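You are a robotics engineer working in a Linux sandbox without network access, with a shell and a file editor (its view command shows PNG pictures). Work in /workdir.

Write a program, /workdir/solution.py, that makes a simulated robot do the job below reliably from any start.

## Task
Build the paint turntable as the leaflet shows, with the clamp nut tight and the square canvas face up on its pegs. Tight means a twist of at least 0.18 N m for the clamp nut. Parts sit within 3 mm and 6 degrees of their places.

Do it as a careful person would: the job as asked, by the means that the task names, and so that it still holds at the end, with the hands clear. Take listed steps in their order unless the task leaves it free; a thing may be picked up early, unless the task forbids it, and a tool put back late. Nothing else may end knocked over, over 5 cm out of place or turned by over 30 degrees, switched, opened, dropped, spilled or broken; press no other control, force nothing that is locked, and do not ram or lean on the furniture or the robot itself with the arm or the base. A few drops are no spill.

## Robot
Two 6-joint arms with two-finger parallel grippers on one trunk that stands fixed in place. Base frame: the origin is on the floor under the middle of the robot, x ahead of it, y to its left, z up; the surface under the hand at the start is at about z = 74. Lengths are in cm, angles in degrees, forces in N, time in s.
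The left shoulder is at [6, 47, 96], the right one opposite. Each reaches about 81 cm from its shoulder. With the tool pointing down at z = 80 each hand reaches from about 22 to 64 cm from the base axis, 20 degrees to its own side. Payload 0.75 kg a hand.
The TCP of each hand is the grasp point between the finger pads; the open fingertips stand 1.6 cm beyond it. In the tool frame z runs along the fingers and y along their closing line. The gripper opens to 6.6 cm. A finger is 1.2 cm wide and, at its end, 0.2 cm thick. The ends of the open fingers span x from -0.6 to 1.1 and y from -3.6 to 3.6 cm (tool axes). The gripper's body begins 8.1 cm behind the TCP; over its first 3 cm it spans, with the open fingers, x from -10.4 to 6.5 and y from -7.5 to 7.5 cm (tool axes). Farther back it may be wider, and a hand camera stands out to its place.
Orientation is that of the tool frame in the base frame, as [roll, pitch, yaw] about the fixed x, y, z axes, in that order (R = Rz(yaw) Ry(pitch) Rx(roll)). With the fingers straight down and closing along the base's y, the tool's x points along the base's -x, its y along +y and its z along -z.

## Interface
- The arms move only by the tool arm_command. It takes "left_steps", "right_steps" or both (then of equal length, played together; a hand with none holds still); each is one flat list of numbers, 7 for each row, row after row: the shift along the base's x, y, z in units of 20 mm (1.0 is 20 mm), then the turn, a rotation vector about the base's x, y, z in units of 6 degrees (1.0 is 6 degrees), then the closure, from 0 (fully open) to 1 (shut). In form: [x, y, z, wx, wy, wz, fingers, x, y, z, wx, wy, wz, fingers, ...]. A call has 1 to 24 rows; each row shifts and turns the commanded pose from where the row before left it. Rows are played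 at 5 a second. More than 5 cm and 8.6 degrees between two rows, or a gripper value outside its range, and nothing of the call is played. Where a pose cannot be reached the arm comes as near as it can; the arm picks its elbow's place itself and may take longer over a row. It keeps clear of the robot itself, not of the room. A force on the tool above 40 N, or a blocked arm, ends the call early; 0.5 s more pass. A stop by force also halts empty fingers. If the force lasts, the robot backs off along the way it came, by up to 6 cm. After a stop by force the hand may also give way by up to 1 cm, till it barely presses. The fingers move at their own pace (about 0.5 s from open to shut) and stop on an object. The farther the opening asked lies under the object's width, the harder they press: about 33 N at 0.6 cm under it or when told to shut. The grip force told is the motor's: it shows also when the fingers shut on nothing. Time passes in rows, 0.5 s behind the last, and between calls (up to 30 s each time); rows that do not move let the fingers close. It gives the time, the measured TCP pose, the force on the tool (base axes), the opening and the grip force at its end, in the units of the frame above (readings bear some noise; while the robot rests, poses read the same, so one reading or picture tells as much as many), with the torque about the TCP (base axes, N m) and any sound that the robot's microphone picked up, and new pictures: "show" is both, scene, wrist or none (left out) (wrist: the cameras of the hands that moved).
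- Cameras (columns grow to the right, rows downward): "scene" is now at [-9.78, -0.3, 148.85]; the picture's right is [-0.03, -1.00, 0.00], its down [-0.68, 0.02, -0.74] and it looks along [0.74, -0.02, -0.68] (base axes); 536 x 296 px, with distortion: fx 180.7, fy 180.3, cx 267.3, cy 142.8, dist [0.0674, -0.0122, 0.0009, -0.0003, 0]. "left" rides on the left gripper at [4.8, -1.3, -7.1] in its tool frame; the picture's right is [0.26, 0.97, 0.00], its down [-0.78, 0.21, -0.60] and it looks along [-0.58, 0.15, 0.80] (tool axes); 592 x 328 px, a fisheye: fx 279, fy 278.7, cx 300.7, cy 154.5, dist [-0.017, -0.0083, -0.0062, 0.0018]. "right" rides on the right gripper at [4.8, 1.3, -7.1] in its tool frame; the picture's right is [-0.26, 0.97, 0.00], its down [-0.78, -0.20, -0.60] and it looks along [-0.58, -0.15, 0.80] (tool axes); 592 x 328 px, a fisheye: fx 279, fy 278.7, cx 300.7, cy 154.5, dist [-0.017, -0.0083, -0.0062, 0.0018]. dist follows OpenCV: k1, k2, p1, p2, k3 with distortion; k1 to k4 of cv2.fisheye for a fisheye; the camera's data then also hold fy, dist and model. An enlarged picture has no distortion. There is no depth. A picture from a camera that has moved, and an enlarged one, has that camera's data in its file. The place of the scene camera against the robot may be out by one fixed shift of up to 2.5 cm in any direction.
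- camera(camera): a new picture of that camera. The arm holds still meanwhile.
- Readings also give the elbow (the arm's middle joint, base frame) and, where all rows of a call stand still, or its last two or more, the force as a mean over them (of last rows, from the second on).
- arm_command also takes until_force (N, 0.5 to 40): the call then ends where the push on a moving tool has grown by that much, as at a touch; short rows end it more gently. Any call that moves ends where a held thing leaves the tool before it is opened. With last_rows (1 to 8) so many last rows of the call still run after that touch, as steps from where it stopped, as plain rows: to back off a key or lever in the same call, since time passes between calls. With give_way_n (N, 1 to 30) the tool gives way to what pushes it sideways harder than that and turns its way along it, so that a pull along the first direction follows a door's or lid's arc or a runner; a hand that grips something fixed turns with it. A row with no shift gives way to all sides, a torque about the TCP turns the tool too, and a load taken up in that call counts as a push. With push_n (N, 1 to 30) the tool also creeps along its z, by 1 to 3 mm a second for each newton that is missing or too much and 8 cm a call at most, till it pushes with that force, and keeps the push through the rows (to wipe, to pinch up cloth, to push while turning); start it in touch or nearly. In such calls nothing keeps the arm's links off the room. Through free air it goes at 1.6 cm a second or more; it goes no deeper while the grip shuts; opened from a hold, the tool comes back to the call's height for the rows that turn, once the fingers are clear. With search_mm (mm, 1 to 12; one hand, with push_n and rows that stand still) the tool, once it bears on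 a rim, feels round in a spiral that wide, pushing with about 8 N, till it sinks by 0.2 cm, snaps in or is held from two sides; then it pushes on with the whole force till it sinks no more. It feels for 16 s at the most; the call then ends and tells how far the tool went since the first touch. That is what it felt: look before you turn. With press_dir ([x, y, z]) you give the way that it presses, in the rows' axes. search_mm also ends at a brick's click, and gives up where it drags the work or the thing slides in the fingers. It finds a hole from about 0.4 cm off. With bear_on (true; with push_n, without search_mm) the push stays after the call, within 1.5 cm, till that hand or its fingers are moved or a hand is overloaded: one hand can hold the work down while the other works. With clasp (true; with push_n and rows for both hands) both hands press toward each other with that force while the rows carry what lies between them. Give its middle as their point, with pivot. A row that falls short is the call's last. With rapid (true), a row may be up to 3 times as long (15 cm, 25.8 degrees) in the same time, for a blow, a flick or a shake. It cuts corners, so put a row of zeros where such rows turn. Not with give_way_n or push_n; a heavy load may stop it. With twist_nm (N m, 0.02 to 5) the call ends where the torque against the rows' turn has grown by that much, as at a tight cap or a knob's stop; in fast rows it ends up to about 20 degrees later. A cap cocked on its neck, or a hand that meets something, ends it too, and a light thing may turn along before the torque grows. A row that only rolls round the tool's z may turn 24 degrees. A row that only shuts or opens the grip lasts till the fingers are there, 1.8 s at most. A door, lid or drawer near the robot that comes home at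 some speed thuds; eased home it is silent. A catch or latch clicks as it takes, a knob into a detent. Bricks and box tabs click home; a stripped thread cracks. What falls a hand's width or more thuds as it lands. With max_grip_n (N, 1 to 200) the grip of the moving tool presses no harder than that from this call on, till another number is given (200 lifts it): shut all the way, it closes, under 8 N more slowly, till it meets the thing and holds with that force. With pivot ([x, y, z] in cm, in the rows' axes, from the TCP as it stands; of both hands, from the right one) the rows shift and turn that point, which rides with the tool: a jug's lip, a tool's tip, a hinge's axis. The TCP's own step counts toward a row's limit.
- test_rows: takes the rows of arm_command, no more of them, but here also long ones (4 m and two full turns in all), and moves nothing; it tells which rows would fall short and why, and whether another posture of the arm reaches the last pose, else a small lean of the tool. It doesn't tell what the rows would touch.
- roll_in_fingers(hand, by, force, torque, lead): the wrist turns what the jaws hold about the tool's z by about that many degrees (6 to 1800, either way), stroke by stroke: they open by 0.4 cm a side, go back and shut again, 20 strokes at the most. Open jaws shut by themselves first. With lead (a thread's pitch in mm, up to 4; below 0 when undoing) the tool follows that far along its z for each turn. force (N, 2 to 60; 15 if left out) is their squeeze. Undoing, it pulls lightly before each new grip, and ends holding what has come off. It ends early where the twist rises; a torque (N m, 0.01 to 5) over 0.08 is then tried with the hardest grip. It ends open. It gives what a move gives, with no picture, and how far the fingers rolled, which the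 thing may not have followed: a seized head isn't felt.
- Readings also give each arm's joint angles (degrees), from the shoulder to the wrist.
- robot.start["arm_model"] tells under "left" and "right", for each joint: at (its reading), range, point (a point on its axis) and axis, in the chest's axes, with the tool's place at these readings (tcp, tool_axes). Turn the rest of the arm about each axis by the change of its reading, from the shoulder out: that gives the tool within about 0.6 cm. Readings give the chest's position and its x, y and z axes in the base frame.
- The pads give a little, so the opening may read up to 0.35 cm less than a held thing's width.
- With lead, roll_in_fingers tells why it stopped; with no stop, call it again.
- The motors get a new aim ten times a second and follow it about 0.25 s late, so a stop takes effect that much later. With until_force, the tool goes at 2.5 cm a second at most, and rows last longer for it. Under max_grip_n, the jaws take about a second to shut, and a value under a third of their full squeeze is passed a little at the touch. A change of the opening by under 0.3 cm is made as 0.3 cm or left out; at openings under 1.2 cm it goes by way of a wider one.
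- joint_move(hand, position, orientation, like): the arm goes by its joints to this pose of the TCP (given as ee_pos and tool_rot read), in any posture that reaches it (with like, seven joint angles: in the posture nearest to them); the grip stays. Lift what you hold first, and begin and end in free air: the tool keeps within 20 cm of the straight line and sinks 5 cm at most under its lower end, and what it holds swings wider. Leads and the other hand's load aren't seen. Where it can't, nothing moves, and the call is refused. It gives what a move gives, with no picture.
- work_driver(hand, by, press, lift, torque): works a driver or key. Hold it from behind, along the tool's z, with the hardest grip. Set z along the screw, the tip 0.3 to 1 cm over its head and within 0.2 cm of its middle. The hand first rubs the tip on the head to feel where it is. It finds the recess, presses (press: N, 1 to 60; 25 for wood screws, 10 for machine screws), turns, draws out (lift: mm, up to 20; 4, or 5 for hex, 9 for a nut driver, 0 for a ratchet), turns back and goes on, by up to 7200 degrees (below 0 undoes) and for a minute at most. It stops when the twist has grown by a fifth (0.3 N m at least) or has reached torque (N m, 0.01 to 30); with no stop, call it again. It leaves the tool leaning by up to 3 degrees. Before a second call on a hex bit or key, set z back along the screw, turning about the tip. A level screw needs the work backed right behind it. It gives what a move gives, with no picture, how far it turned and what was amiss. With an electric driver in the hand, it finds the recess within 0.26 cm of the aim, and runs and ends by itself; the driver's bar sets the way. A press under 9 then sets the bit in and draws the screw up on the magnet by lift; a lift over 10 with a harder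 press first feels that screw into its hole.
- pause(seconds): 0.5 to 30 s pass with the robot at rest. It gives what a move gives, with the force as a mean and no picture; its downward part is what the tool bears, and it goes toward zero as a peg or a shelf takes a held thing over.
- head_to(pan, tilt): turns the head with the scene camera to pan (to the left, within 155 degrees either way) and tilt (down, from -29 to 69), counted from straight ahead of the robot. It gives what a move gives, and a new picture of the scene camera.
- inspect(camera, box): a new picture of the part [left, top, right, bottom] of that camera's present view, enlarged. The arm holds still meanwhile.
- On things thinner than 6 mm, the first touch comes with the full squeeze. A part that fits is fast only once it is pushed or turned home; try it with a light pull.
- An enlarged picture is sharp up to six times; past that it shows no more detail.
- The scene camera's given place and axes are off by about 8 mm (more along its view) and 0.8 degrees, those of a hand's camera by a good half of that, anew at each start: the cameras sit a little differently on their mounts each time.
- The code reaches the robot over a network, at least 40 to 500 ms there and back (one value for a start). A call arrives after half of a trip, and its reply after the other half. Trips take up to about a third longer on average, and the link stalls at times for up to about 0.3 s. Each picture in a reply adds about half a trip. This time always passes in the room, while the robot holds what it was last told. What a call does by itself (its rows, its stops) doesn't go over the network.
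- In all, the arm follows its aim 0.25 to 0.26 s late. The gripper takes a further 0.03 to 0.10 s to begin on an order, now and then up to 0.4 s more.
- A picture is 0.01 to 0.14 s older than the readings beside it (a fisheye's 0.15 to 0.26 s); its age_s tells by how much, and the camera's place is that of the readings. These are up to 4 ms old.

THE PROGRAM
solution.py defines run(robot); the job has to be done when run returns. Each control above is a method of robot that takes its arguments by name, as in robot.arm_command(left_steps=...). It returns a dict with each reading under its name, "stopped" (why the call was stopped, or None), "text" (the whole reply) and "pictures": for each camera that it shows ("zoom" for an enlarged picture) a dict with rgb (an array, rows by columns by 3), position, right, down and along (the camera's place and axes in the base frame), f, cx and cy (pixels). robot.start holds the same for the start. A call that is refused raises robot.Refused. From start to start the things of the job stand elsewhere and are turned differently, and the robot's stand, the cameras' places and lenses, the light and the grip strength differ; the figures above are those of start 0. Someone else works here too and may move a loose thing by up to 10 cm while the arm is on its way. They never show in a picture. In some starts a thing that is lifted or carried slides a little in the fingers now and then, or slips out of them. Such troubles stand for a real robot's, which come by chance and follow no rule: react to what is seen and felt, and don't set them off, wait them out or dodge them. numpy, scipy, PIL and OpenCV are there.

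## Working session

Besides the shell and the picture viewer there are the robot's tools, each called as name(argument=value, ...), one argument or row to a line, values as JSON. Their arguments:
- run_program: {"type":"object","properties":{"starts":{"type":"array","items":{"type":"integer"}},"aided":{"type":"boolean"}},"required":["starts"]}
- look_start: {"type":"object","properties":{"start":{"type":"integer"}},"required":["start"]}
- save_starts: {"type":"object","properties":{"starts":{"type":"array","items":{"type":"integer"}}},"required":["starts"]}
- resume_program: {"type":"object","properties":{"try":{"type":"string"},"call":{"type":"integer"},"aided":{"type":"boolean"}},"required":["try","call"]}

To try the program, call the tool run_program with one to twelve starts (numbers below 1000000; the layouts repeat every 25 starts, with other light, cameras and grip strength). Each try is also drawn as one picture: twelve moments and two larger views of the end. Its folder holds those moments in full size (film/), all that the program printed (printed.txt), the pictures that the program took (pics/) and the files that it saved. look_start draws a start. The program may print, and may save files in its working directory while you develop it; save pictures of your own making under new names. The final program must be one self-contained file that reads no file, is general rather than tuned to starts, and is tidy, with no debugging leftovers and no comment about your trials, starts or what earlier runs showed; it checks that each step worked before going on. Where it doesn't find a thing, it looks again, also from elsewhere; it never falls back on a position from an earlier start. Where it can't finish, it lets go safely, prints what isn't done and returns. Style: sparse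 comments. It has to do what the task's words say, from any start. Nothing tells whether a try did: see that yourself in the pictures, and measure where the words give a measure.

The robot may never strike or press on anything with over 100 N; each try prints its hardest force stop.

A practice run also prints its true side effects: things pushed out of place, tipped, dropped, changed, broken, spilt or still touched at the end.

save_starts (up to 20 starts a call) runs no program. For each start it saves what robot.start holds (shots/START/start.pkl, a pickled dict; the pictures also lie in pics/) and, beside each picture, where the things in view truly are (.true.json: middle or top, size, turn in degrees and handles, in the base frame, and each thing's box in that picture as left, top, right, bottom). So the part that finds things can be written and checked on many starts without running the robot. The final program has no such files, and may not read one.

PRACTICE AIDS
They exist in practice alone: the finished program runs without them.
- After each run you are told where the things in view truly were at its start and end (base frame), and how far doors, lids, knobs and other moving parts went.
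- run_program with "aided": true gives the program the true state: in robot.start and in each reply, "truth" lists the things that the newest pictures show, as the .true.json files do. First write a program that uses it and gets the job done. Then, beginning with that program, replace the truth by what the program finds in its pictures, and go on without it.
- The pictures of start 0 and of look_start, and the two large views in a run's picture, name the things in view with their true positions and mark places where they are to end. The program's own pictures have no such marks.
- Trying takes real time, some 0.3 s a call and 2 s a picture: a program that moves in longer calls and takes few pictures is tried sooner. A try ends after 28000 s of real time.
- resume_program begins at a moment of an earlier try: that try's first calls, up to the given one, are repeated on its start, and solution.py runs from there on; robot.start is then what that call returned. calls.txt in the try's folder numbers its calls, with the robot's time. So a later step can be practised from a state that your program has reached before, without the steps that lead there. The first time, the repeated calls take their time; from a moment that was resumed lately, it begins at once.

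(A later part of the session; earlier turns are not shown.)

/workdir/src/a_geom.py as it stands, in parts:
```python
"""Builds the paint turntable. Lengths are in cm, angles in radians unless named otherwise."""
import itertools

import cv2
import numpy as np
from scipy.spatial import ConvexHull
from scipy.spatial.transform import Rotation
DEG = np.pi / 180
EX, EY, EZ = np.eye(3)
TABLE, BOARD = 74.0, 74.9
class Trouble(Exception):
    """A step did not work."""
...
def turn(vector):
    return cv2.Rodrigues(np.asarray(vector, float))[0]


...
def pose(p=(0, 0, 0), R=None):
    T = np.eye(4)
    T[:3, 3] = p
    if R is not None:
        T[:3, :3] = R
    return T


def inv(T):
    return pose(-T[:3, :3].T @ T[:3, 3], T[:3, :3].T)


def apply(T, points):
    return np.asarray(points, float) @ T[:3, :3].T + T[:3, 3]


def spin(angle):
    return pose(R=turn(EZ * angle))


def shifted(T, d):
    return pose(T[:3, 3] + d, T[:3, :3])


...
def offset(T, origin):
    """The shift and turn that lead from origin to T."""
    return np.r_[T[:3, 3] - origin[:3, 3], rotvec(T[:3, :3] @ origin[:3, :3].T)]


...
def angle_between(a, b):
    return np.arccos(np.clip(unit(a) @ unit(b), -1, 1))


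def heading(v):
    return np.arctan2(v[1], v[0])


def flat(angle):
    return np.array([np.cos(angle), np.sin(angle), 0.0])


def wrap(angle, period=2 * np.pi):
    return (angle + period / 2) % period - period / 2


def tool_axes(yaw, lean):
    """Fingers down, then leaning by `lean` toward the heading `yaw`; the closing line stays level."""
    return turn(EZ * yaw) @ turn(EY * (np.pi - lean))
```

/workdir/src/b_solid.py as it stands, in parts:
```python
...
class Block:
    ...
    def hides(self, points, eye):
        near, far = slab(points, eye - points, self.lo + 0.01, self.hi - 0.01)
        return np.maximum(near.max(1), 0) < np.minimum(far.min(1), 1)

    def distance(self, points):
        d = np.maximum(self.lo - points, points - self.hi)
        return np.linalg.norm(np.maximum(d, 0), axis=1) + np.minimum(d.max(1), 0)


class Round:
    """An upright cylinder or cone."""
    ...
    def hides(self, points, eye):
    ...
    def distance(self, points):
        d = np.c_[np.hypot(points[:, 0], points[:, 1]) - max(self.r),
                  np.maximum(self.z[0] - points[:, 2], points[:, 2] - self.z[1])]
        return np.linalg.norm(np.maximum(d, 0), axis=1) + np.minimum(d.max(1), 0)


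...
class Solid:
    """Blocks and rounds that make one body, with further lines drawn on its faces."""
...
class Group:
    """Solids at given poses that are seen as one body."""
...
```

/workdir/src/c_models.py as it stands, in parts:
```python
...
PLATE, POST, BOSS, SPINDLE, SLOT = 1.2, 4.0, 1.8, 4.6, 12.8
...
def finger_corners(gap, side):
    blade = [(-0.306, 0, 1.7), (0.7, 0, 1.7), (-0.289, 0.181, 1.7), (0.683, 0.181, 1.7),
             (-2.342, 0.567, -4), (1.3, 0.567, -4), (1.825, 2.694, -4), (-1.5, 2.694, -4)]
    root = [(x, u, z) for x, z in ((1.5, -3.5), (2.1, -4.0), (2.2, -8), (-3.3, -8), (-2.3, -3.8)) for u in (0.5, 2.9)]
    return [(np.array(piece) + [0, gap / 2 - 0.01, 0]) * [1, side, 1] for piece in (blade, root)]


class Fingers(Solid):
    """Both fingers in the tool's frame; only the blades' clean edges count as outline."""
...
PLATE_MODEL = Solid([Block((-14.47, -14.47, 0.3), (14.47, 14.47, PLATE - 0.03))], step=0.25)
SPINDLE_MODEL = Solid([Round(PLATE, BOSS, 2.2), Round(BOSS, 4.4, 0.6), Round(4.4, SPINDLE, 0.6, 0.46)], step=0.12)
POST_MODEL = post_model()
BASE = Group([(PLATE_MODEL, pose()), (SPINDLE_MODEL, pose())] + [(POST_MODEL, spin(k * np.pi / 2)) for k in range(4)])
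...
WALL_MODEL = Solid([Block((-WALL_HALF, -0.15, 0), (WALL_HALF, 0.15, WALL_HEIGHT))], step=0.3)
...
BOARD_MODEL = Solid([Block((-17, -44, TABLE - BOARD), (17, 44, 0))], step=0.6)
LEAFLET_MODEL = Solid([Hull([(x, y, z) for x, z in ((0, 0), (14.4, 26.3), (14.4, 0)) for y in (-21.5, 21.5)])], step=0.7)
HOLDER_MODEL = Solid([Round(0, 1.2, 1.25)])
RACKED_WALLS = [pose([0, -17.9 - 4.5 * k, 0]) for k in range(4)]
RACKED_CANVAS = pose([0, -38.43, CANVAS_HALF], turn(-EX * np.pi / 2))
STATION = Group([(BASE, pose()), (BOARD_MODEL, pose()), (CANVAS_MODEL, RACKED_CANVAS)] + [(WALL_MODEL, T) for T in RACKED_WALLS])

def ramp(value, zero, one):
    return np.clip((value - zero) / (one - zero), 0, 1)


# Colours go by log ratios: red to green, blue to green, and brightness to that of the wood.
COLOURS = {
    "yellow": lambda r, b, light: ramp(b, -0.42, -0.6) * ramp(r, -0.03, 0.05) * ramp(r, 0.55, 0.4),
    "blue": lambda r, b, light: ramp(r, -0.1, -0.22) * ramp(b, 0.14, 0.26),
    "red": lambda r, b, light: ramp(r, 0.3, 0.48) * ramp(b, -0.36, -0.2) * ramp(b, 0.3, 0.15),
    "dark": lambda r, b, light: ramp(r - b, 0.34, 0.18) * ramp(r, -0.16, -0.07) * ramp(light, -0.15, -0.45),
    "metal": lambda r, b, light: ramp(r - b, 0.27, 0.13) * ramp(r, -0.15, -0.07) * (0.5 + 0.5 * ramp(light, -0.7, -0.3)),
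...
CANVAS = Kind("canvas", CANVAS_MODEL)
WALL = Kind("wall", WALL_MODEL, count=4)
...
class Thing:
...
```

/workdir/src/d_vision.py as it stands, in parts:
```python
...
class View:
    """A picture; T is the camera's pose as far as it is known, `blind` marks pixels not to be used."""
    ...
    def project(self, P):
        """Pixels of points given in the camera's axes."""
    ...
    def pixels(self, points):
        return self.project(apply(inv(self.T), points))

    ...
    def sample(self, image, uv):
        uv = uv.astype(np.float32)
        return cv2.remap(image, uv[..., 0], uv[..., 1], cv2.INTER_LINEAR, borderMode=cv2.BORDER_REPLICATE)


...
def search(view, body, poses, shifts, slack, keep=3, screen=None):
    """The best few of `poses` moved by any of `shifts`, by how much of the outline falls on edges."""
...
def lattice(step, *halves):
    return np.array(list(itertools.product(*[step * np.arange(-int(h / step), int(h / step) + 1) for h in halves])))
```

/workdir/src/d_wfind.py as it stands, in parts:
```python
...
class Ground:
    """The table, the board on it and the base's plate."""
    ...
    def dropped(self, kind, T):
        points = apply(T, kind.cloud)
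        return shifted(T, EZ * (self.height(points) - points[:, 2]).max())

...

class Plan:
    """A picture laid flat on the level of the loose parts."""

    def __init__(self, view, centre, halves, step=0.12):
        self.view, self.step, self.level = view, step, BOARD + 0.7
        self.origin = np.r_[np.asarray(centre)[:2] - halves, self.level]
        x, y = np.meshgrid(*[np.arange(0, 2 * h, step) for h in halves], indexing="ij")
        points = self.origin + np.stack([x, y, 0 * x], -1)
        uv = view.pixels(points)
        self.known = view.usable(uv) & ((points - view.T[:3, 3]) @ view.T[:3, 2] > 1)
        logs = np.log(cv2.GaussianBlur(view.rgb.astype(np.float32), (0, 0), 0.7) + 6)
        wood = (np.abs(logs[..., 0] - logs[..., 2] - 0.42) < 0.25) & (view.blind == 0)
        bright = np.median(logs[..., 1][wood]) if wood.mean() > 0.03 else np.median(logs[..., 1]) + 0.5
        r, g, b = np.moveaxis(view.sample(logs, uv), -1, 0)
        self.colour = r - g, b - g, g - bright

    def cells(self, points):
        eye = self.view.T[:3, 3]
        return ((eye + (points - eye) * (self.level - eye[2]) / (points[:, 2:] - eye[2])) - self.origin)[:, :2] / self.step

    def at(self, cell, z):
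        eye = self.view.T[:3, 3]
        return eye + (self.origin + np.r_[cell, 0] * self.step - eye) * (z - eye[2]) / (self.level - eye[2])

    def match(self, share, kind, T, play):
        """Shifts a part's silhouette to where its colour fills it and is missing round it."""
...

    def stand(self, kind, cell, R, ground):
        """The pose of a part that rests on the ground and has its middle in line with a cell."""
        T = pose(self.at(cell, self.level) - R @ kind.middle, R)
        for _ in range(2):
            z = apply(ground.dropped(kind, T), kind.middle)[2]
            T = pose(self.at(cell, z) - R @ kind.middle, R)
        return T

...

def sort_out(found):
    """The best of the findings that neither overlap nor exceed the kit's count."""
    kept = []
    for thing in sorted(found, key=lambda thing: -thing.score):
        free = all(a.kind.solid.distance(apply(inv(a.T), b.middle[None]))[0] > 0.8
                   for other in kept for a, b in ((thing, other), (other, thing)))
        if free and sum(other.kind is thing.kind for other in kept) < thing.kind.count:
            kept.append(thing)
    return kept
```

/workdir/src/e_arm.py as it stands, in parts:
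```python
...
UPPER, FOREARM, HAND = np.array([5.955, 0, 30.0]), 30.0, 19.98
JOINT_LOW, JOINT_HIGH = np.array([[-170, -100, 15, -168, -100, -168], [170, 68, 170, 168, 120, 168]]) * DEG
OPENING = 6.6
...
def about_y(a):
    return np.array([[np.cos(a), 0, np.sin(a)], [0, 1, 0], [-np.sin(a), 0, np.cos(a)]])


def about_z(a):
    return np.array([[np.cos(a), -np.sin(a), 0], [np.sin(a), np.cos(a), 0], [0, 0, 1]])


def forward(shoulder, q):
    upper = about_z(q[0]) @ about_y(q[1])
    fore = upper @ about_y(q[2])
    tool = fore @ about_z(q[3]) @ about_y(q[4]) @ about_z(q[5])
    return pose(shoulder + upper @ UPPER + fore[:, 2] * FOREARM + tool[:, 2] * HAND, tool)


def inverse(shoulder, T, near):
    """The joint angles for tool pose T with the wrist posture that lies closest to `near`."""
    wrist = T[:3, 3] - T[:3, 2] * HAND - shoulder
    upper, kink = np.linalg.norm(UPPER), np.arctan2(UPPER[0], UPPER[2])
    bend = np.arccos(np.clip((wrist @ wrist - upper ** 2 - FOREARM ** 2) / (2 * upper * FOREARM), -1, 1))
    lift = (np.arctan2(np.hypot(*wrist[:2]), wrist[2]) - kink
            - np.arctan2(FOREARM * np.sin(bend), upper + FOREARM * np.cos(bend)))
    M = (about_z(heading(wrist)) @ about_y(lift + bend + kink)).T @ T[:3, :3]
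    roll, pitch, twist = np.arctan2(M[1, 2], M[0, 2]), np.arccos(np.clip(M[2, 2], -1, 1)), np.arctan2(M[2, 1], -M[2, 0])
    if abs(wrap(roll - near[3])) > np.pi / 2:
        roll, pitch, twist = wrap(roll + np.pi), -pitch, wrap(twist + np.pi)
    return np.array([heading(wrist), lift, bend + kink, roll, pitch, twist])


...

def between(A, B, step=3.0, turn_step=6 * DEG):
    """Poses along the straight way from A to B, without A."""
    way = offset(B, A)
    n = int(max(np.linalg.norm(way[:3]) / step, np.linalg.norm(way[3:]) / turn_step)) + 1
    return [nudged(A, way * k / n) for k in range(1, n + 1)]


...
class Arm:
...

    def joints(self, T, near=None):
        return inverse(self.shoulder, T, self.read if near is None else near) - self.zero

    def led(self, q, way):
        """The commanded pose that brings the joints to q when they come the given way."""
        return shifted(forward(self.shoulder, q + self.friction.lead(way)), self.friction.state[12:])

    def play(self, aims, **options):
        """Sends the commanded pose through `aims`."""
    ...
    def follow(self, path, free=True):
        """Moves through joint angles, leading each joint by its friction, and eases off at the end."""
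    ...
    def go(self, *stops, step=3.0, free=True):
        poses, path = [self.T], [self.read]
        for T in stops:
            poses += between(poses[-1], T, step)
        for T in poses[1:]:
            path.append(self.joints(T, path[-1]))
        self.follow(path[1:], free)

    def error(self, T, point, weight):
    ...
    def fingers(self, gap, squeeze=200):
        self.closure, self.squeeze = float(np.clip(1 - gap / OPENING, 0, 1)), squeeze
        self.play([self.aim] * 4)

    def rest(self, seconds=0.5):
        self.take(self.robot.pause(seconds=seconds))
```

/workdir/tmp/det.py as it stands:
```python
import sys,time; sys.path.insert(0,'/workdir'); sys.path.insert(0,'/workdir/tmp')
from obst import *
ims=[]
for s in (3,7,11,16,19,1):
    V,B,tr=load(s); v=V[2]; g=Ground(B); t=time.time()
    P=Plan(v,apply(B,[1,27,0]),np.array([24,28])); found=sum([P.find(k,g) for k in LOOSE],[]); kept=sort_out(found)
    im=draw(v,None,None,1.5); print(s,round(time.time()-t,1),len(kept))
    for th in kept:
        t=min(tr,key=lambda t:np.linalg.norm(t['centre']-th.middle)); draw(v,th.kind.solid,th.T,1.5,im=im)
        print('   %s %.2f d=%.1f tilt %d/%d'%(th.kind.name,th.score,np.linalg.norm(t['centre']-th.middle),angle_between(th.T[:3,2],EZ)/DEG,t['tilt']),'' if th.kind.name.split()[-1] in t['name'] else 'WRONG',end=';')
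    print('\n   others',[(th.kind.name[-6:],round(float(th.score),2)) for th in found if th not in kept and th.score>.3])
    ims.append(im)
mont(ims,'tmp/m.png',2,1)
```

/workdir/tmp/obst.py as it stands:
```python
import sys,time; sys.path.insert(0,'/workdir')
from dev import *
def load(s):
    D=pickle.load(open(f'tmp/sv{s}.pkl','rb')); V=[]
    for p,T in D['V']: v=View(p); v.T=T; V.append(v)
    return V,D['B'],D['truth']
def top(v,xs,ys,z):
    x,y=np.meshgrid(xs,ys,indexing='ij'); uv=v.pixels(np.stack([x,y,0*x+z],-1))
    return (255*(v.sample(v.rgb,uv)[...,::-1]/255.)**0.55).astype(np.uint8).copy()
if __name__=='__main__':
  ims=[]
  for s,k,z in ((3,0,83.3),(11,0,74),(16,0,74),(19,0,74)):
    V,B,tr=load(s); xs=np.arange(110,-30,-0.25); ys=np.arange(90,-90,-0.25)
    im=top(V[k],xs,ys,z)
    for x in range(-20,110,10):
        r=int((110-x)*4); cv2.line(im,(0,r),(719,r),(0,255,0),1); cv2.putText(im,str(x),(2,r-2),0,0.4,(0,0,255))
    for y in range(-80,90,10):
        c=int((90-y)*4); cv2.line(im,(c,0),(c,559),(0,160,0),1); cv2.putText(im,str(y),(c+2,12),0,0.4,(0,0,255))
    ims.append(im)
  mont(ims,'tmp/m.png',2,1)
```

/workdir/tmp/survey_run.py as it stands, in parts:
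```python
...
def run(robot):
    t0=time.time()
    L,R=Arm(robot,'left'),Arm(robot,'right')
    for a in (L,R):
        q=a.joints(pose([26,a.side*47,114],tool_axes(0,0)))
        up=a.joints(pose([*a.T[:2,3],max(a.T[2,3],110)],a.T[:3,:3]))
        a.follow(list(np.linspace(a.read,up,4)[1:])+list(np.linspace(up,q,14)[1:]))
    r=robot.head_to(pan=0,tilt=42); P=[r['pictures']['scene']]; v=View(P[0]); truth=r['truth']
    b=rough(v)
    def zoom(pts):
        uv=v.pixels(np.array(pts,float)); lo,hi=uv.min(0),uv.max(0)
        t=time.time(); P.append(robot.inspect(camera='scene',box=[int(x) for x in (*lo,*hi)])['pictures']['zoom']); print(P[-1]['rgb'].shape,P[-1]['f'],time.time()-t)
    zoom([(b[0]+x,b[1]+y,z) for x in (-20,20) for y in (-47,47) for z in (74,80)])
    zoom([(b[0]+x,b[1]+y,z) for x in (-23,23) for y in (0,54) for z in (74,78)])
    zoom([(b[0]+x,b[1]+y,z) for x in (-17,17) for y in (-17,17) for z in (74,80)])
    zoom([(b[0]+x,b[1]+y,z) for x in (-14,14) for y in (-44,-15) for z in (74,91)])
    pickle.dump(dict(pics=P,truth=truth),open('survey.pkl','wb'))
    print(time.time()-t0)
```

View /workdir/tmp/m.png

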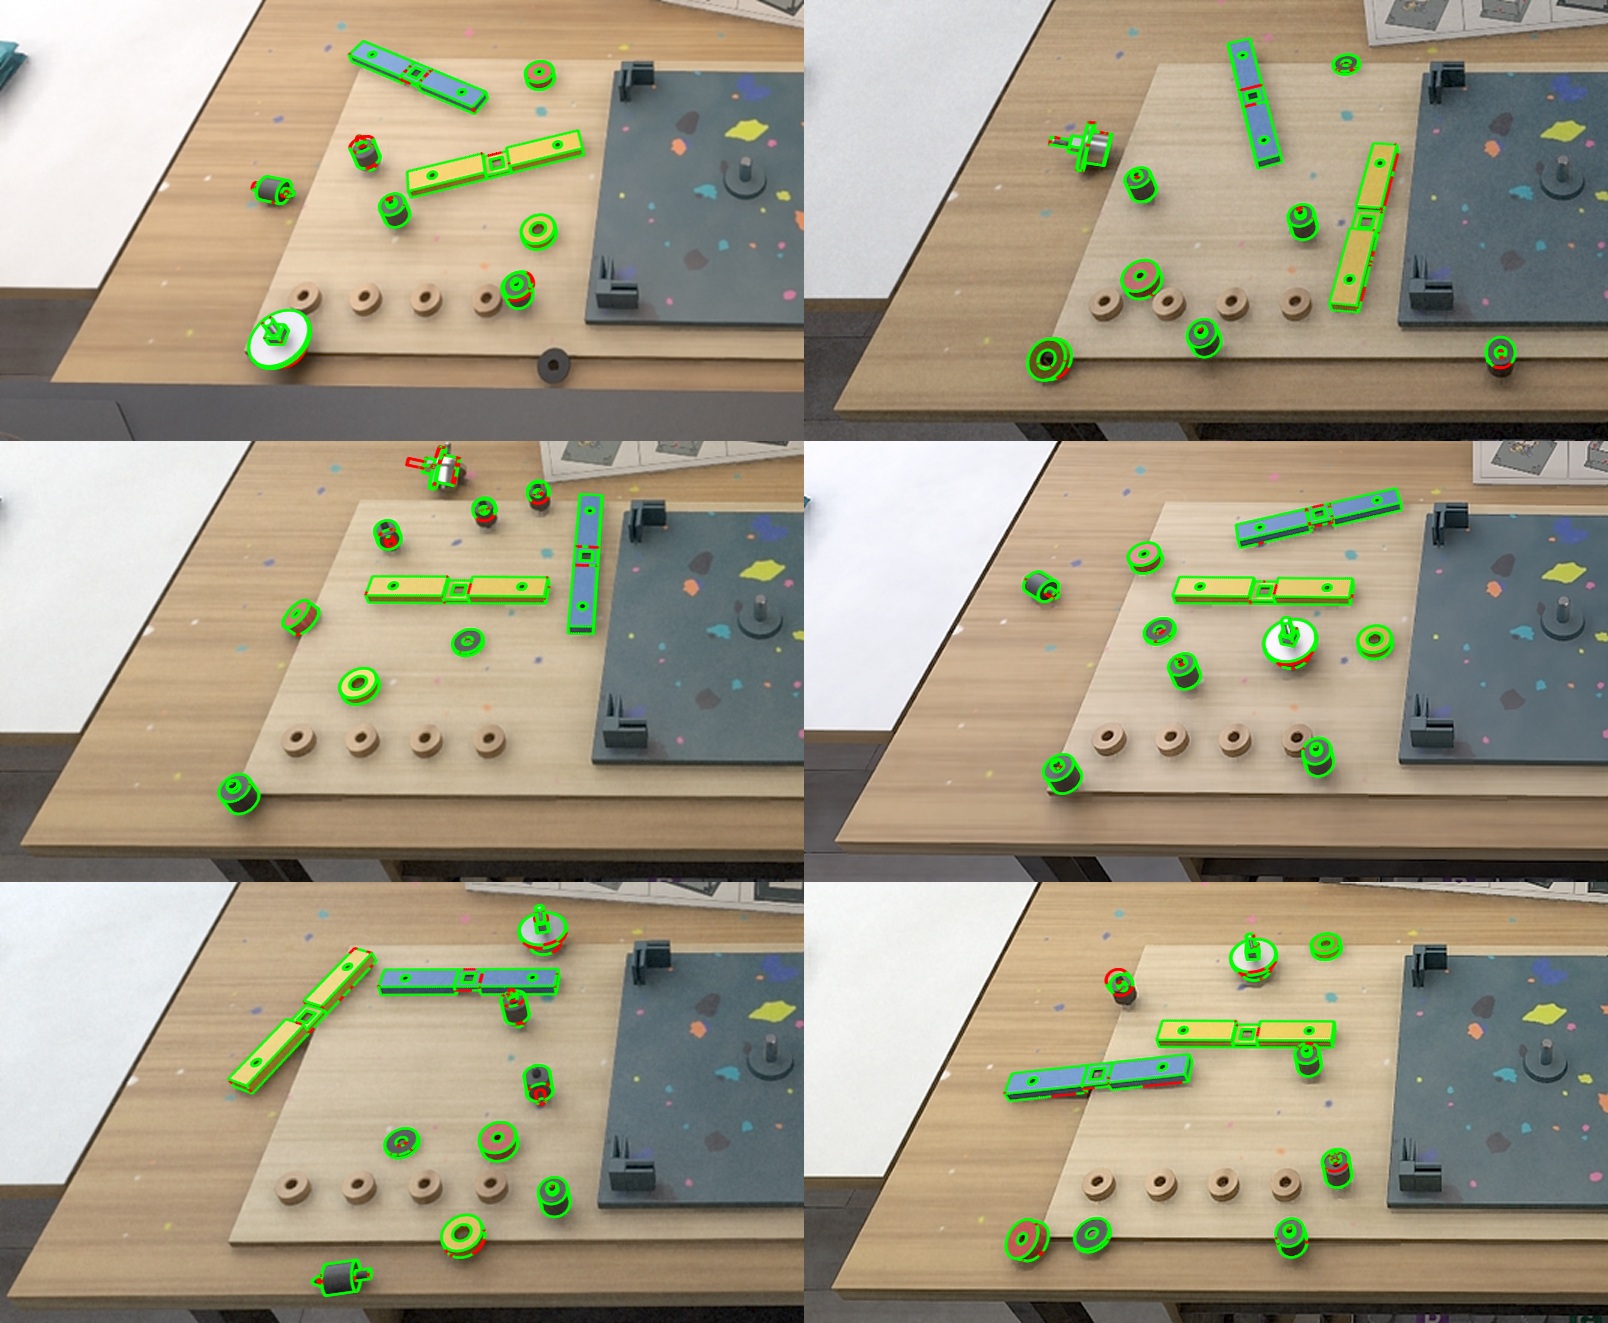

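```bash
cd /workdir; python3 - <<'E'
s=open('src/c_models.py').read()
s=s.replace('''"dark": lambda r, b, light: ramp(r - b, 0.34, 0.18) * ramp(r, -0.16, -0.07) * ramp(light, -0.15, -0.45),''',
'''"dark": lambda r, b, light: ramp(r - b + 0.25 * (light + 0.6).clip(-1, 0), 0.34, 0.18) * ramp(r, -0.16, -0.07) * ramp(light, -0.15, -0.45),''')
s=s.replace("HOLDER_MODEL =","PLATFORM_MODEL = Solid([Block((-25, -61, 70), (17.8, 61, 83.4))])\nHOLDER_MODEL =")
open('src/c_models.py','w').write(s)
s=open('src/d_wfind.py').read()
s=s.replace("def __init__(self, view, centre, halves, step=0.12):\n        self.view, self.step, self.level = view, step, BOARD + 0.7",
"def __init__(self, view, centre, halves, ground, screen, step=0.12):\n        self.view, self.ground, self.screen, self.step, self.level = view, ground, screen, step, BOARD + 1.3")
s=s.replace("        logs = np.log(","        self.known[self.known] = ~screen.hides(points[self.known], view.T[:3, 3])\n        logs = np.log(")
a=s.index("    def stand(self"); b=s.index("def sort_out")
s=s[:a]+'''    def stand(self, kind, cell, R):
        """The pose of a part that rests on the ground and has its middle in line with a cell."""
        T = pose(self.at(cell, self.level) - R @ kind.middle, R)
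        for _ in range(2):
            T = pose(self.at(cell, apply(self.ground.dropped(kind, T), kind.middle)[2]) - R @ kind.middle, R)
        return T

    def find(self, kind, most=8):
        share = np.where(self.known, COLOURS[kind.colour](*self.colour), 0.3).astype(np.float32)
        width = (3.5 if kind.long else 0.55 * kind.radius) / self.step
        blob = cv2.GaussianBlur(share * self.known, (0, 0), width) - 0.7 * cv2.GaussianBlur(share * self.known, (0, 0), 2.5 * width)
        peaks = np.argwhere((blob == cv2.dilate(blob, np.ones((15, 15)))) & (blob > (0.03 if kind.long else 0.12)))
        found = []
        for cell in sorted(peaks, key=lambda cell: -blob[tuple(cell)])[:most]:
            slopes = [np.eye(3)] if kind.long else self.ground.slopes(self.at(cell, self.level))
            tried = [self.match(share, kind, self.stand(kind, cell, S @ R), 4 if kind.long else 1.2)
                     for R in kind.rests for S in slopes]
            best = sorted(tried, key=lambda item: -item[0])[:2 if kind.long else 6]
            fits = [self.refine(share, kind, T) for score, T in best + tried[:1] if score > max(0.22, best[0][0] - 0.25)]
            found += sorted(fits, key=lambda thing: -thing.score)[:1]
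        return [thing for thing in found if thing.score > 0.18]

    def refine(self, share, kind, T):
        T = self.stand(kind, self.cells(apply(T, kind.middle)[None])[0], T[:3, :3])
        scale = self.view.f[0] / np.linalg.norm(T[:3, 3] - self.view.T[:3, 3])
        reach = int(np.clip(0.35 * scale, 3, 12))
        fit = Fit([self.view], kind.solid, T, [0.5, 0.5, 0.2, 0.1, 0.1, 0.2], (reach, 3), screen=self.screen)
        odd = min(angle_between(fit.T[:3, 2], R[:, 2]) for R in kind.rests) > 12 * DEG
        likely = 1.0 if fit.T[2, 2] > 0.98 else 0.8 if odd else 0.88
        return Thing(kind, fit.T, likely * fit.score * self.match(share, kind, fit.T, 0)[0])


'''+s[b:]
open('src/d_wfind.py','w').write(s)
s=open('tmp/det.py').read()
s=s.replace("np.array([24,28])); found=sum([P.find(k,g)","np.array([24,28]),g,Group([(PLATFORM_MODEL,pose())]+[(POST_MODEL,B@spin(k*np.pi/2)) for k in range(4)])); found=sum([P.find(k)")
s=s.replace("        print('   %s","        if th.score<0.4 or np.linalg.norm(t['centre']-th.middle)>.5 or abs(angle_between(th.T[:3,2],EZ)/DEG-t['tilt'])>10: print('   %s")
open('tmp/det.py','w').write(s)
E
python3 tmp/det.py
```

```text
3 3.4 10
   washer 0.71 d=0.4 tilt 7/25 ;
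   others [('washer', 0.31), ('washer', 0.36), ('peg', 0.33)]
7 3.3 10
   peg 0.60 d=0.8 tilt 6/0 ;   thrust bearing 0.56 d=0.2 tilt 8/34 ;   hub 0.33 d=0.3 tilt 66/65 ;
   others [('earing', 0.32), ('washer', 0.35), ('washer', 0.33), ('washer', 0.35), ('peg', 0.44)]
11 2.5 10
   hub 0.22 d=1.6 tilt 71/66 ;
   others [('washer', 0.31), ('peg', 0.37)]
16 2.4 10

   others [('earing', 0.32), ('washer', 0.33), ('washer', 0.34), ('washer', 0.31), ('washer', 0.33), ('peg', 0.32)]
19 2.2 10

   others [('washer', 0.34), ('washer', 0.33), ('washer', 0.34)]
1 2.2 10

   others [('washer', 0.31), ('washer', 0.32), ('washer', 0.3), ('peg', 0.47)]
```

```bash
cd /workdir
python3 - <<'E'
s=open('/workdir/src/e_arm.py').read()
s=s.replace('''def between(A''','''def elbow(shoulder, q):
    return shoulder + about_z(q[0]) @ about_y(q[1]) @ UPPER


def between(A''')
s=s.replace('''    def led(self, q, way):''','''    def strain(self, q):
        """0 for an easy posture, over 1 for one that is out of reach."""
        room = np.minimum(q - JOINT_LOW, JOINT_HIGH - q)
        return max(ramp(q[2], 55 * DEG, 31 * DEG) ** 2 * 1.01, ramp(room.min(), 20 * DEG, 5 * DEG) * 1.01,
                   ramp(q[4], 35 * DEG, 14 * DEG) * 1.01)

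    def led(self, q, way):''')
s=s.replace('''    def joints(self, T, near=None):
        return inverse(self.shoulder, T, self.read if near is None else near) - self.zero
''','''    def joints(self, T):
        return inverse(self.shoulder, T) - self.zero
''')
s=s.replace('''def inverse(shoulder, T, near):
    """The joint angles for tool pose T with the wrist posture that lies closest to `near`."""''','''def inverse(shoulder, T):''')
s=s.replace('''    if abs(wrap(roll - near[3])) > np.pi / 2:
        roll, pitch, twist = wrap(roll + np.pi), -pitch, wrap(twist + np.pi)
''','')
s=s.replace('''        poses, path = [self.T], [self.read]
        for T in stops:
            poses += between(poses[-1], T, step)
        for T in poses[1:]:
            path.append(self.joints(T, path[-1]))
        self.follow(path[1:], free)
''','''        poses = [self.T]
        for T in stops:
            poses += between(poses[-1], T, step)
        path = [self.joints(T) for T in poses[1:]]
        if (np.array(path) < JOINT_LOW + 3 * DEG).any() or (np.array(path) > JOINT_HIGH).any():
            raise Trouble(f"the {self.name} arm cannot reach that far")
        self.follow(path, free)
''')
s=s.replace("        self.play([self.aim] * 4)\n","        self.play([self.aim] * 3)\n")
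open('/workdir/src/e_arm.py','w').write(s)
E
cat > src/f_hand.py <<'E'
def filled(a, b, step):
    """Points all over the faces of a box."""
    axes = [np.linspace(lo, hi, int(np.ceil((hi - lo) / step)) + 1) for lo, hi in zip(a, b)]
    points = np.array(list(itertools.product(*axes)))
    return points[(np.isclose(points, a) | np.isclose(points, b)).any(1)]


HAND_BOXES = [((-3.2, -7.5, -11.1), (2.4, 7.5, -8.1)), ((-10.5, -2.3, -13.5), (-6, 2.3, -8.1)),
              ((3.2, -2.8, -9.5), (6.5, 2.8, -6.3)), ((-6, -2.5, -16), (3, 2.5, -11.1))]
HAND_POINTS = np.vstack([filled(a, b, 1.9) for a, b in HAND_BOXES])
HAND_MODEL = Solid([Block(a, b) for a, b in HAND_BOXES] + [Round(-24, -16, 4), Block((-3, -6, -8), (2.2, 6, -1))])


class Hand(Arm):
    """An arm with its camera and its load."""

    def __init__(self, robot, name):
        super().__init__(robot, name)
        self.mount, self.held = np.eye(4), None
        self.lens = View(robot.start["pictures"][name])
        self.lens.T = inv(self.told) @ self.lens.T

    def snap(self, box=None):
        """A picture with the camera's pose in the tool's frame."""
        if box is None:
            view = View(self.robot.camera(camera=self.name)["pictures"][self.name])
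        else:
            view = View(self.robot.inspect(camera=self.name, box=[int(v) for v in box])["pictures"]["zoom"])
        view.T = self.mount @ inv(self.told) @ view.T
        return view

    def look(self, around=None):
        """A picture, enlarged round given points if any. The fingers are blanked out, except in its copy `whole`."""
        box = None
        if around is not None:
            uv = self.lens.pixels(apply(inv(self.T @ self.mount), around))
            half = np.clip(np.ptp(uv, axis=0).max() / 2 + 15, 60, self.lens.height / 2)
            middle = np.clip((uv.min(0) + uv.max(0)) / 2, half, np.array([self.lens.width, self.lens.height]) - half)
            box = np.r_[middle - half, middle + half]
        view = self.snap(box)
        mask = np.zeros_like(view.blind)
        for corners in finger_corners(self.gap, -1) + finger_corners(self.gap, 1):
            points = apply(inv(view.T), np.vstack([np.linspace(a, b, 12) for a, b in itertools.combinations(corners, 2)]))
            uv = view.project(points[points[:, 2] > 0.3]).clip(-4000, 4000)
            cv2.fillConvexPoly(mask, cv2.convexHull(np.rint(uv).astype(np.int32)), 1)
        view.T = self.T @ view.T
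        view.whole = copy.copy(view)
        view.maps, view.blind = {}, view.blind | cv2.dilate(mask, np.ones((int(view.f[0] / 130) * 2 + 1,) * 2, np.uint8))
        return view

    def find_mount(self):
        """Finds where the camera truly sits by the fingers in its pictures."""
        views, left = [], (self.lens.width - self.lens.height) // 2
        for gap in (2.6, 4.6, OPENING):
            self.fingers(gap)
            self.rest()
            views.append(self.snap([left, 0, left + self.lens.height, self.lens.height]))
            views[-1].body = Fingers(self.gap)
        starts = search(views[1], views[1].body, [np.eye(4)], lattice(0.12, 1, 0.8, 1), 3, 6)
        fit = max((Fit(views, None, T, [0.4] * 3 + [0.008] * 3, (8, 4), prior=np.eye(4)) for T in starts), key=lambda f: f.score)
        self.mount = inv(fit.T) @ self.mount
        return fit.score

    def shape(self, gap, tips=0.0):
        """Points on the gripper, each with the room it needs."""
        parts = [(HAND_POINTS, 0.6), (np.outer([-17, -20, -22], EZ), 4.0)]
        for blade, root in (finger_corners(gap, -1), finger_corners(gap, 1)):
            points = np.vstack([np.linspace(blade[a], blade[b], 12) for a, b in ((0, 4), (1, 5), (2, 7), (3, 6))])
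            parts += [(points, tips + 0.08 * (1.7 - points[:, 2])), (root, 0.4)]
        return np.vstack([np.c_[points, np.broadcast_to(room, len(points))] for points, room in parts])

    def load(self):
        """The held part, or nothing, as bodies in the room."""
        return [(self.held.kind.solid, self.T @ self.held.T)] if self.held else []


E
cat > src/g_bench.py <<'E'
# ---------------------------------------------------------------- the workplace

def clearance(points, bodies):
    """For each set of points (x, y, z, room needed), how much more room than needed the bodies leave it."""
    flat_points = points.reshape(-1, 4)
    least = np.full(len(flat_points), 4.0)
    columns = np.ascontiguousarray(flat_points.T)
    for solid, T in bodies:
        corners = apply(T, solid.bounds.corners)
        near = np.ones(len(least), bool)
        for k in range(3):
            near &= (columns[k] + columns[3] > corners[:, k].min() - 3) & (columns[k] - columns[3] < corners[:, k].max() + 3)
        if near.any():
            least[near] = np.minimum(least[near], solid.distance(apply(inv(T), flat_points[near, :3])) - flat_points[near, 3])
    return least.reshape(points.shape[:-1]).min(-1)


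class Bench:
    """Knows where everything stands, and moves the hands clear of it."""

    def __init__(self, robot):
        self.robot = robot
        self.hands = self.left, self.right = Hand(robot, "left"), Hand(robot, "right")
        self.ground, self.leaflet, self.head, self.wide = None, None, np.eye(4), None
        self.things, self.on_base, self.on_rotor = [], [], []
        self.rotor = pose(EZ * (BOSS + 1.0))

    @property
    def base(self):
        return self.ground.base

    def furniture(self):
        room = [(PLATFORM_MODEL, pose()), (TABLE_MODEL, pose())]
        if self.ground:
            board = self.ground.board
            room += [(BOARD_MODEL, board), (SIDE_WALL_MODEL, board), (LEAFLET_MODEL, self.leaflet)]
            room += [(HOLDER_MODEL, board @ pose([-12.4, 20.6 + 4.7 * k, 0])) for k in range(4)]
        return room

    def fixed_parts(self):
        return BASE.members + [(thing.kind.solid, thing.T) for thing in self.on_base]

    def turning_parts(self):
        return [(thing.kind.solid, thing.T) for thing in self.on_rotor]

    def bodies(self, without=None):
        """All that a hand may run into."""
        if not self.ground:
            return self.furniture()
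        return (self.furniture() + [(thing.kind.solid, thing.T) for thing in self.things if thing is not without]
                + [(solid, self.base @ T) for solid, T in self.fixed_parts()]
                + [(solid, self.base @ self.rotor @ T) for solid, T in self.turning_parts()])

    def other(self, hand):
        return self.right if hand is self.left else self.left

    def room(self, hand, joints, shape, bodies):
        """The spare room round a hand and its forearm in each posture."""
        sets = []
        for q in joints:
            T = forward(hand.shoulder, q + hand.zero)
            forearm = np.linspace(apply(T, -HAND * EZ), elbow(hand.shoulder, q + hand.zero), 8)
            sets.append(np.vstack([np.c_[apply(T, shape[:, :3]), shape[:, 3]], np.c_[forearm, np.full(8, 4.0)]]))
        return clearance(np.array(sets), bodies)

    def raised(self, hand, T, z):
        """Joint angles for T lifted to height z and drawn in as far as the reach demands."""
        T = shifted(T, EZ * max(z - T[2, 3], 0))
        wrist = apply(T, -HAND * EZ) - hand.shoulder
        spare = np.sqrt(max(58.8 ** 2 - wrist[2] ** 2, 100)) - np.hypot(*wrist[:2])
        return hand.joints(shifted(T, flat(heading(wrist)) * min(spare, 0)))

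    def line(self, hand, a, b):
        way = offset(forward(hand.shoulder, b), forward(hand.shoulder, a))
        n = int(max(np.linalg.norm(way[:3]) / 3.2, np.linalg.norm(way[3:]) / (7 * DEG), np.abs(b - a).max() / (7 * DEG))) + 1
        return list(np.linspace(a, b, n + 1)[1:])

    def travel(self, hand, T, without=None):
        """Moves a hand to T by the lowest way that is clear."""
        goal, shape, other = hand.joints(T), hand.shape(hand.gap), self.other(hand)
        if hand.strain(goal) > 1:
            raise Trouble(f"the {hand.name} hand cannot get there")
        if hand.held:
            cloud = apply(hand.held.T, hand.held.kind.cloud)
            shape = np.vstack([shape, np.c_[cloud, np.zeros(len(cloud))]])
        bodies = self.bodies(without) + [(HAND_MODEL, other.T)] + other.load()
        start, best = hand.T, None
        for rise in (None, 0, 3, 6, 10, 15, 21):
            stops = [] if rise is None else [self.raised(hand, S, max(start[2, 3], T[2, 3]) + rise) for S in (start, T)]
            stops = [hand.read] + stops + [goal]
            path = [q for a, b in zip(stops, stops[1:]) if np.abs(b - a).max() > 1e-6 for q in self.line(hand, a, b) + [b]]
            checked = [hand.read] + [q for a, b in zip([hand.read] + path, path) for q in ((a + b) / 2, b)]
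            spare = self.room(hand, checked, shape, bodies)
            places = np.array([forward(hand.shoulder, q)[:3, 3] for q in checked])
            needed = np.min([spare[k] + 0.2 * np.linalg.norm(places - places[k], axis=1) for k in (0, -1)], axis=0)
            lack = (np.minimum(needed, 1.6) - spare).max()
            if (np.array(checked) < JOINT_LOW).any() or (np.array(checked) > JOINT_HIGH).any():
                continue
            if best is None or lack < best[0] - 0.1:
                best = lack, path, spare.min() - min(spare[0], spare[-1], 0.3)
            if lack < 0.25:
                break
        if best is None or best[2] < -0.25:
            raise Trouble(f"no clear way for the {hand.name} hand")
        if best[1]:
            hand.follow(best[1][:-1])

    def park(self, *hands):
        for hand in hands or self.hands:
            T = pose([27, hand.side * 46, 112], tool_axes(-hand.side * 8 * DEG, 0))
            if np.linalg.norm(offset(hand.T, T)[:3]) > 5:
                self.travel(hand, T)

    def overview(self, points=None):
        """A picture from the head, enlarged round given points if any."""
        if points is None:
            view = View(self.robot.camera(camera="scene")["pictures"]["scene"])
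        else:
            uv = self.wide.pixels(apply(inv(self.head), points))
            box = np.r_[uv.min(0).clip(0), np.minimum(uv.max(0), [self.wide.width, self.wide.height])]
            view = View(self.robot.inspect(camera="scene", box=[int(v) for v in box])["pictures"]["zoom"])
        view.T = self.head @ view.T
        return view

    def find_station(self):
        """Finds base, board, rack and leaflet from the head."""
        for hand in self.hands:
            hand.follow(self.line(hand, hand.read, self.raised(hand, hand.T, 108)))
        self.park()
        for pan, tilt in ((0, 46), (-12, 52), (12, 40)):
            self.wide = View(self.robot.head_to(pan=pan, tilt=tilt)["pictures"]["scene"])
            guess = bluest_square(self.wide)
            view = self.overview(apply(guess, Block((-20, -47, 0), (20, 47, 6)).corners))
            starts = search(view, STATION, [guess @ spin(a * DEG) for a in range(-8, 9, 2)], lattice(0.4, 3, 3, 2.1), 2, 4)
            fit = max((Fit([view], STATION, T, [2, 2, 2, 0.03, 0.03, 0.03], (6, 3, 3)) for T in starts), key=lambda f: f.score)
            if fit.score > 0.55:
                break
        else:
            raise Trouble("the base was not found")
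        self.ground = Ground(level(fit.T, BOARD))
        self.head = self.base @ inv(fit.T)
        view = self.overview()
        starts = search(view, LEAFLET_MODEL, [self.base @ pose([26, 0, TABLE - BOARD]) @ spin(a * DEG) for a in range(-24, 25, 3)],
                        lattice(1, 8, 22, 0), 1, 3)
        self.leaflet = max((Fit([view], LEAFLET_MODEL, T, [2, 2, 0.01, 0.001, 0.001, 0.1], (4, 3)) for T in starts),
                           key=lambda f: f.score).T
        self.things = [Thing(WALL, self.base @ T) for T in RACKED_WALLS] + [Thing(CANVAS, self.base @ RACKED_CANVAS)]

    def sight_station(self, hand):
        """The station's pose in the tool's frame, looked for within all that the arm may be off."""
        view = hand.look()
        eye = pose(view.T[:3, 3])
        poses = [eye @ pose(R=turn(w)) @ inv(eye) @ self.base for w in lattice(3.5 * DEG, *[7.1 * DEG] * 3)[::2]]
        for halves in ((2, 2, 1), (6, 6, 3)):
            starts = search(view, COARSE_STATION, poses, lattice(1.0, *halves), 6, 5)
            fit = max((Fit([view], COARSE_STATION, T, [2, 2, 2, 0.1, 0.1, 0.1], (14, 6)) for T in starts), key=lambda f: f.score)
            fit = Fit([view], STATION, fit.T, [2, 2, 2, 0.1, 0.1, 0.1], (5, 3))
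            if fit.score > 0.55 and fit.count > 500:
                return inv(hand.T) @ fit.T
        return None

    def calibrate(self):
        """Finds what each joint's reading lacks, and the station's true place, from several views of it."""
        sightings = []
        for hand in self.hands:
            for k, (back, aside, height, swivel, lean) in enumerate(
                    ((20, 0, 100, 0, 5), (12, 10, 97, -45, 0), (12, -8, 97, 40, 20), (32, 6, 99, -10, 25), (22, -16, 101, 35, 0))):
                way = heading(self.base[:3, 3] - hand.shoulder)
                place = self.base[:3, 3] - flat(way) * back - flat(way + np.pi / 2) * aside * hand.side
                T = pose([*place[:2], height], tool_axes(way - hand.side * swivel * DEG, lean * DEG))
                self.travel(hand, forward(hand.shoulder, self.raised(hand, T, height) + hand.zero))
                if k == 0:
                    self.find_mount(hand)
                seen = self.sight_station(hand)
                if seen is not None:
                    sightings.append((hand, hand.read, seen))
                    self.adjust(sightings)
            if sum(sighting[0] is hand for sighting in sightings) < 3:
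                raise Trouble(f"the {hand.name} hand's camera does not find the base")
            self.park(hand)

    def adjust(self, sightings):
        def misses(x):
            board = pose([x[0], x[1], BOARD], turn(EZ * x[2]))
            zeros = dict(zip(self.hands, x[3:].reshape(2, 6)))
            errors = [offset(forward(hand.shoulder, q + zeros[hand]) @ seen, board) / np.repeat([0.15, 0.25 * DEG], 3)
                      for hand, q, seen in sightings]
            return np.r_[np.concatenate(errors), x[3:] / (np.tile([1.5, 1.5, 1.5, 3, 3, 5], 2) * DEG), (x[:3] - start[:3]) / [3, 3, 0.03]]

        start = np.r_[self.base[:2, 3], heading(self.base[:3, 0]), self.left.zero, self.right.zero]
        x = least_squares(misses, start, loss="soft_l1", f_scale=2, x_scale="jac").x
        self.left.zero, self.right.zero = x[3:].reshape(2, 6)
        move = pose([x[0], x[1], BOARD], turn(EZ * x[2])) @ inv(self.base)
        self.ground, self.leaflet, self.head = Ground(move @ self.base), move @ self.leaflet, move @ self.head
        for thing in self.things:
            thing.T = move @ thing.T


E
python3 - <<'E'
s=open('/workdir/src/g_bench.py').read()
s=s.replace('''                if k == 0:
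                    self.find_mount(hand)
''','')
s=s.replace('''        for hand in self.hands:
            for k, (back, aside, height, swivel, lean) in enumerate(
                    ((20, 0, 100, 0, 5), (12, 10, 97, -45, 0), (12, -8, 97, 40, 20), (32, 6, 99, -10, 25), (22, -16, 101, 35, 0))):
''','''        for hand in self.hands:
            self.find_mount(hand)
            for back, aside, height, swivel, lean in ((20, 0, 100, 0, 5), (12, 10, 98, -45, 0), (12, -8, 98, 40, 20),
                                                      (32, 6, 100, -10, 25), (22, -16, 101, 35, 0)):
''')
s=s.replace('''    def sight_station(self''','''    def find_mount(self, hand):
        """Shows the fingers to their camera before a bright background."""
        for place, yaw in (((-4, 30), 0), ((0, 22), 35), ((-8, 36), -20)):
            T = pose([*apply(self.base, [place[0], place[1] * hand.side, 0])[:2], 100], tool_axes(-hand.side * yaw * DEG, 0))
            self.travel(hand, forward(hand.shoulder, self.raised(hand, T, 100) + hand.zero))
            hand.mount = np.eye(4)
            if hand.find_mount() > 0.55:
                return
        raise Trouble(f"the {hand.name} hand's camera does not find the fingers")

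    def sight_station(self''')
open('/workdir/src/g_bench.py','w').write(s)
s=open('/workdir/src/a_geom.py').read()
s=s.replace("import itertools\n","import copy\nimport itertools\n").replace("from scipy.spatial import ConvexHull","from scipy.optimize import least_squares\nfrom scipy.spatial import ConvexHull")
s=s.replace('''def tool_axes(''','''def level(T, z):
    return pose([T[0, 3], T[1, 3], z], turn(EZ * heading(T[:3, 0])))


def tool_axes(''')
open('/workdir/src/a_geom.py','w').write(s)
s=open('/workdir/src/c_models.py').read()
s=s.replace("HOLDER_MODEL =","TABLE_MODEL = Solid([Block((18, -150, 0), (150, 150, TABLE))])\nSIDE_WALL_MODEL = Solid([Block((-150, -150, -50), (150, -59, 150))])\nHOLDER_MODEL =")
s=s.replace("\n\n\ndef ramp","""
COARSE_STATION = Group([(Solid(PLATE_MODEL.pieces, step=0.6), pose()), (BOARD_MODEL, pose()), (Solid(SPINDLE_MODEL.pieces, step=0.4), pose())]
                       + [(Solid([POST_MODEL.bounds], step=0.6), spin(k * np.pi / 2)) for k in range(4)]
                       + [(Solid(WALL_MODEL.pieces, step=1.5), T) for T in RACKED_WALLS])


def ramp""")
s=s.replace("""[(Solid([POST_MODEL.bounds], step=0.6), spin(k * np.pi / 2)) for k in range(4)]""","""[(Solid([Block((9.8, 12.2, PLATE), (13.4, 13.4, POST)), Block((12.2, 9.8, PLATE), (13.4, 12.2, POST))], step=0.6),
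                           spin(k * np.pi / 2)) for k in range(4)]""")
open('/workdir/src/c_models.py','w').write(s)
s=open('/workdir/src/d_wfind.py').read()
s=s.replace('''class Plan:''','''def bluest_square(view):
    """Roughly where the base stands: its plate is bluer than the wood round it."""
    x, y = np.meshgrid(np.arange(15, 95, 0.5), np.arange(-50, 45, 0.5), indexing="ij")
    top = view.sample(view.rgb, view.pixels(np.stack([x, y, np.full_like(x, BOARD + PLATE)], -1))).astype(np.float32) + 8
    blue = np.log(top[..., 2] / top[..., 0]).clip(-0.3, 0.2)
    best = (2 * cv2.blur(blue, (58, 58)) - 1.5 * cv2.blur(blue, (72, 72))).argmax()
    return pose([x.flat[best], y.flat[best], BOARD])


class Plan:''')
open('/workdir/src/d_wfind.py','w').write(s)
E
cat >> dev.py <<'E'

import time
class Spy:
    """counts calls; keeps the latest truth"""
    def __init__(self,robot,n=0): self._r=robot; self.n=n; self.start=robot.start; self.Refused=robot.Refused; self.clock=robot.start.get('clock',0); self.truth=robot.start.get('truth',[]); self.log=[]
    def __getattr__(self,k):
        f=getattr(self._r,k)
        def g(**kw):
            r=f(**kw); self.n+=1; self.clock=r.get('clock',self.clock); self.truth=r.get('truth',self.truth)
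            if 'left_ee_pos' in r or 'right_ee_pos' in r: self.log.append((k,kw,{a:b for a,b in r.items() if a not in('pictures','truth')}))
            if r.get('stopped'): print('   STOP',self.n,r['stopped'])
            if 'sound' in r and r['sound']: print('   SOUND',self.n,r['sound'])
            return r
        return g
def save(b,tag):
    rb=b.robot; b.robot=None
    for h in b.hands: h.robot=None
    pickle.dump((rb.n,b),open(f'state_{tag}.pkl','wb'))
    b.robot=rb
    for h in b.hands: h.robot=rb
    print('## checkpoint',tag,'call',rb.n,'clock',rb.clock)
def restore(robot,path):
    n,b=pickle.load(open(path,'rb')); b.robot=Spy(robot,n)
    for h in b.hands: h.robot=b.robot
    return b
def show(x): return np.round(np.asarray(x)*[1,1,1,57.3,57.3,57.3],2)
def watch(cls,name,fmt):
    f=getattr(cls,name)
    def g(self,*a,**k):
        t=time.time(); r=f(self,*a,**k); print('  ',name,fmt(self,a,r),'%.1fs'%(time.time()-t)); return r
    setattr(cls,name,g)
E
cat > solution.py <<'E'
import sys,time; sys.path.insert(0,'/workdir')
from dev import *
watch(Hand,'find_mount',lambda s,a,r:(s.name,round(r,2),show(offset(s.mount,np.eye(4)))))
watch(Bench,'sight_station',lambda s,a,r:None if r is None else show(offset(a[0].T@r,s.base)))
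watch(Bench,'adjust',lambda s,a,r:(s.base[:2,3].round(2),round(heading(s.base[:3,0])/DEG,2),(a[0][-1][0].zero/DEG).round(1)))
def run(robot):
    t0=time.time(); b=Bench(Spy(robot))
    b.find_station(); print(b.base,b.leaflet[:3,3])
    b.calibrate(); save(b,'cal')
    print(time.time()-t0)
E
```

```text
(no output)
```

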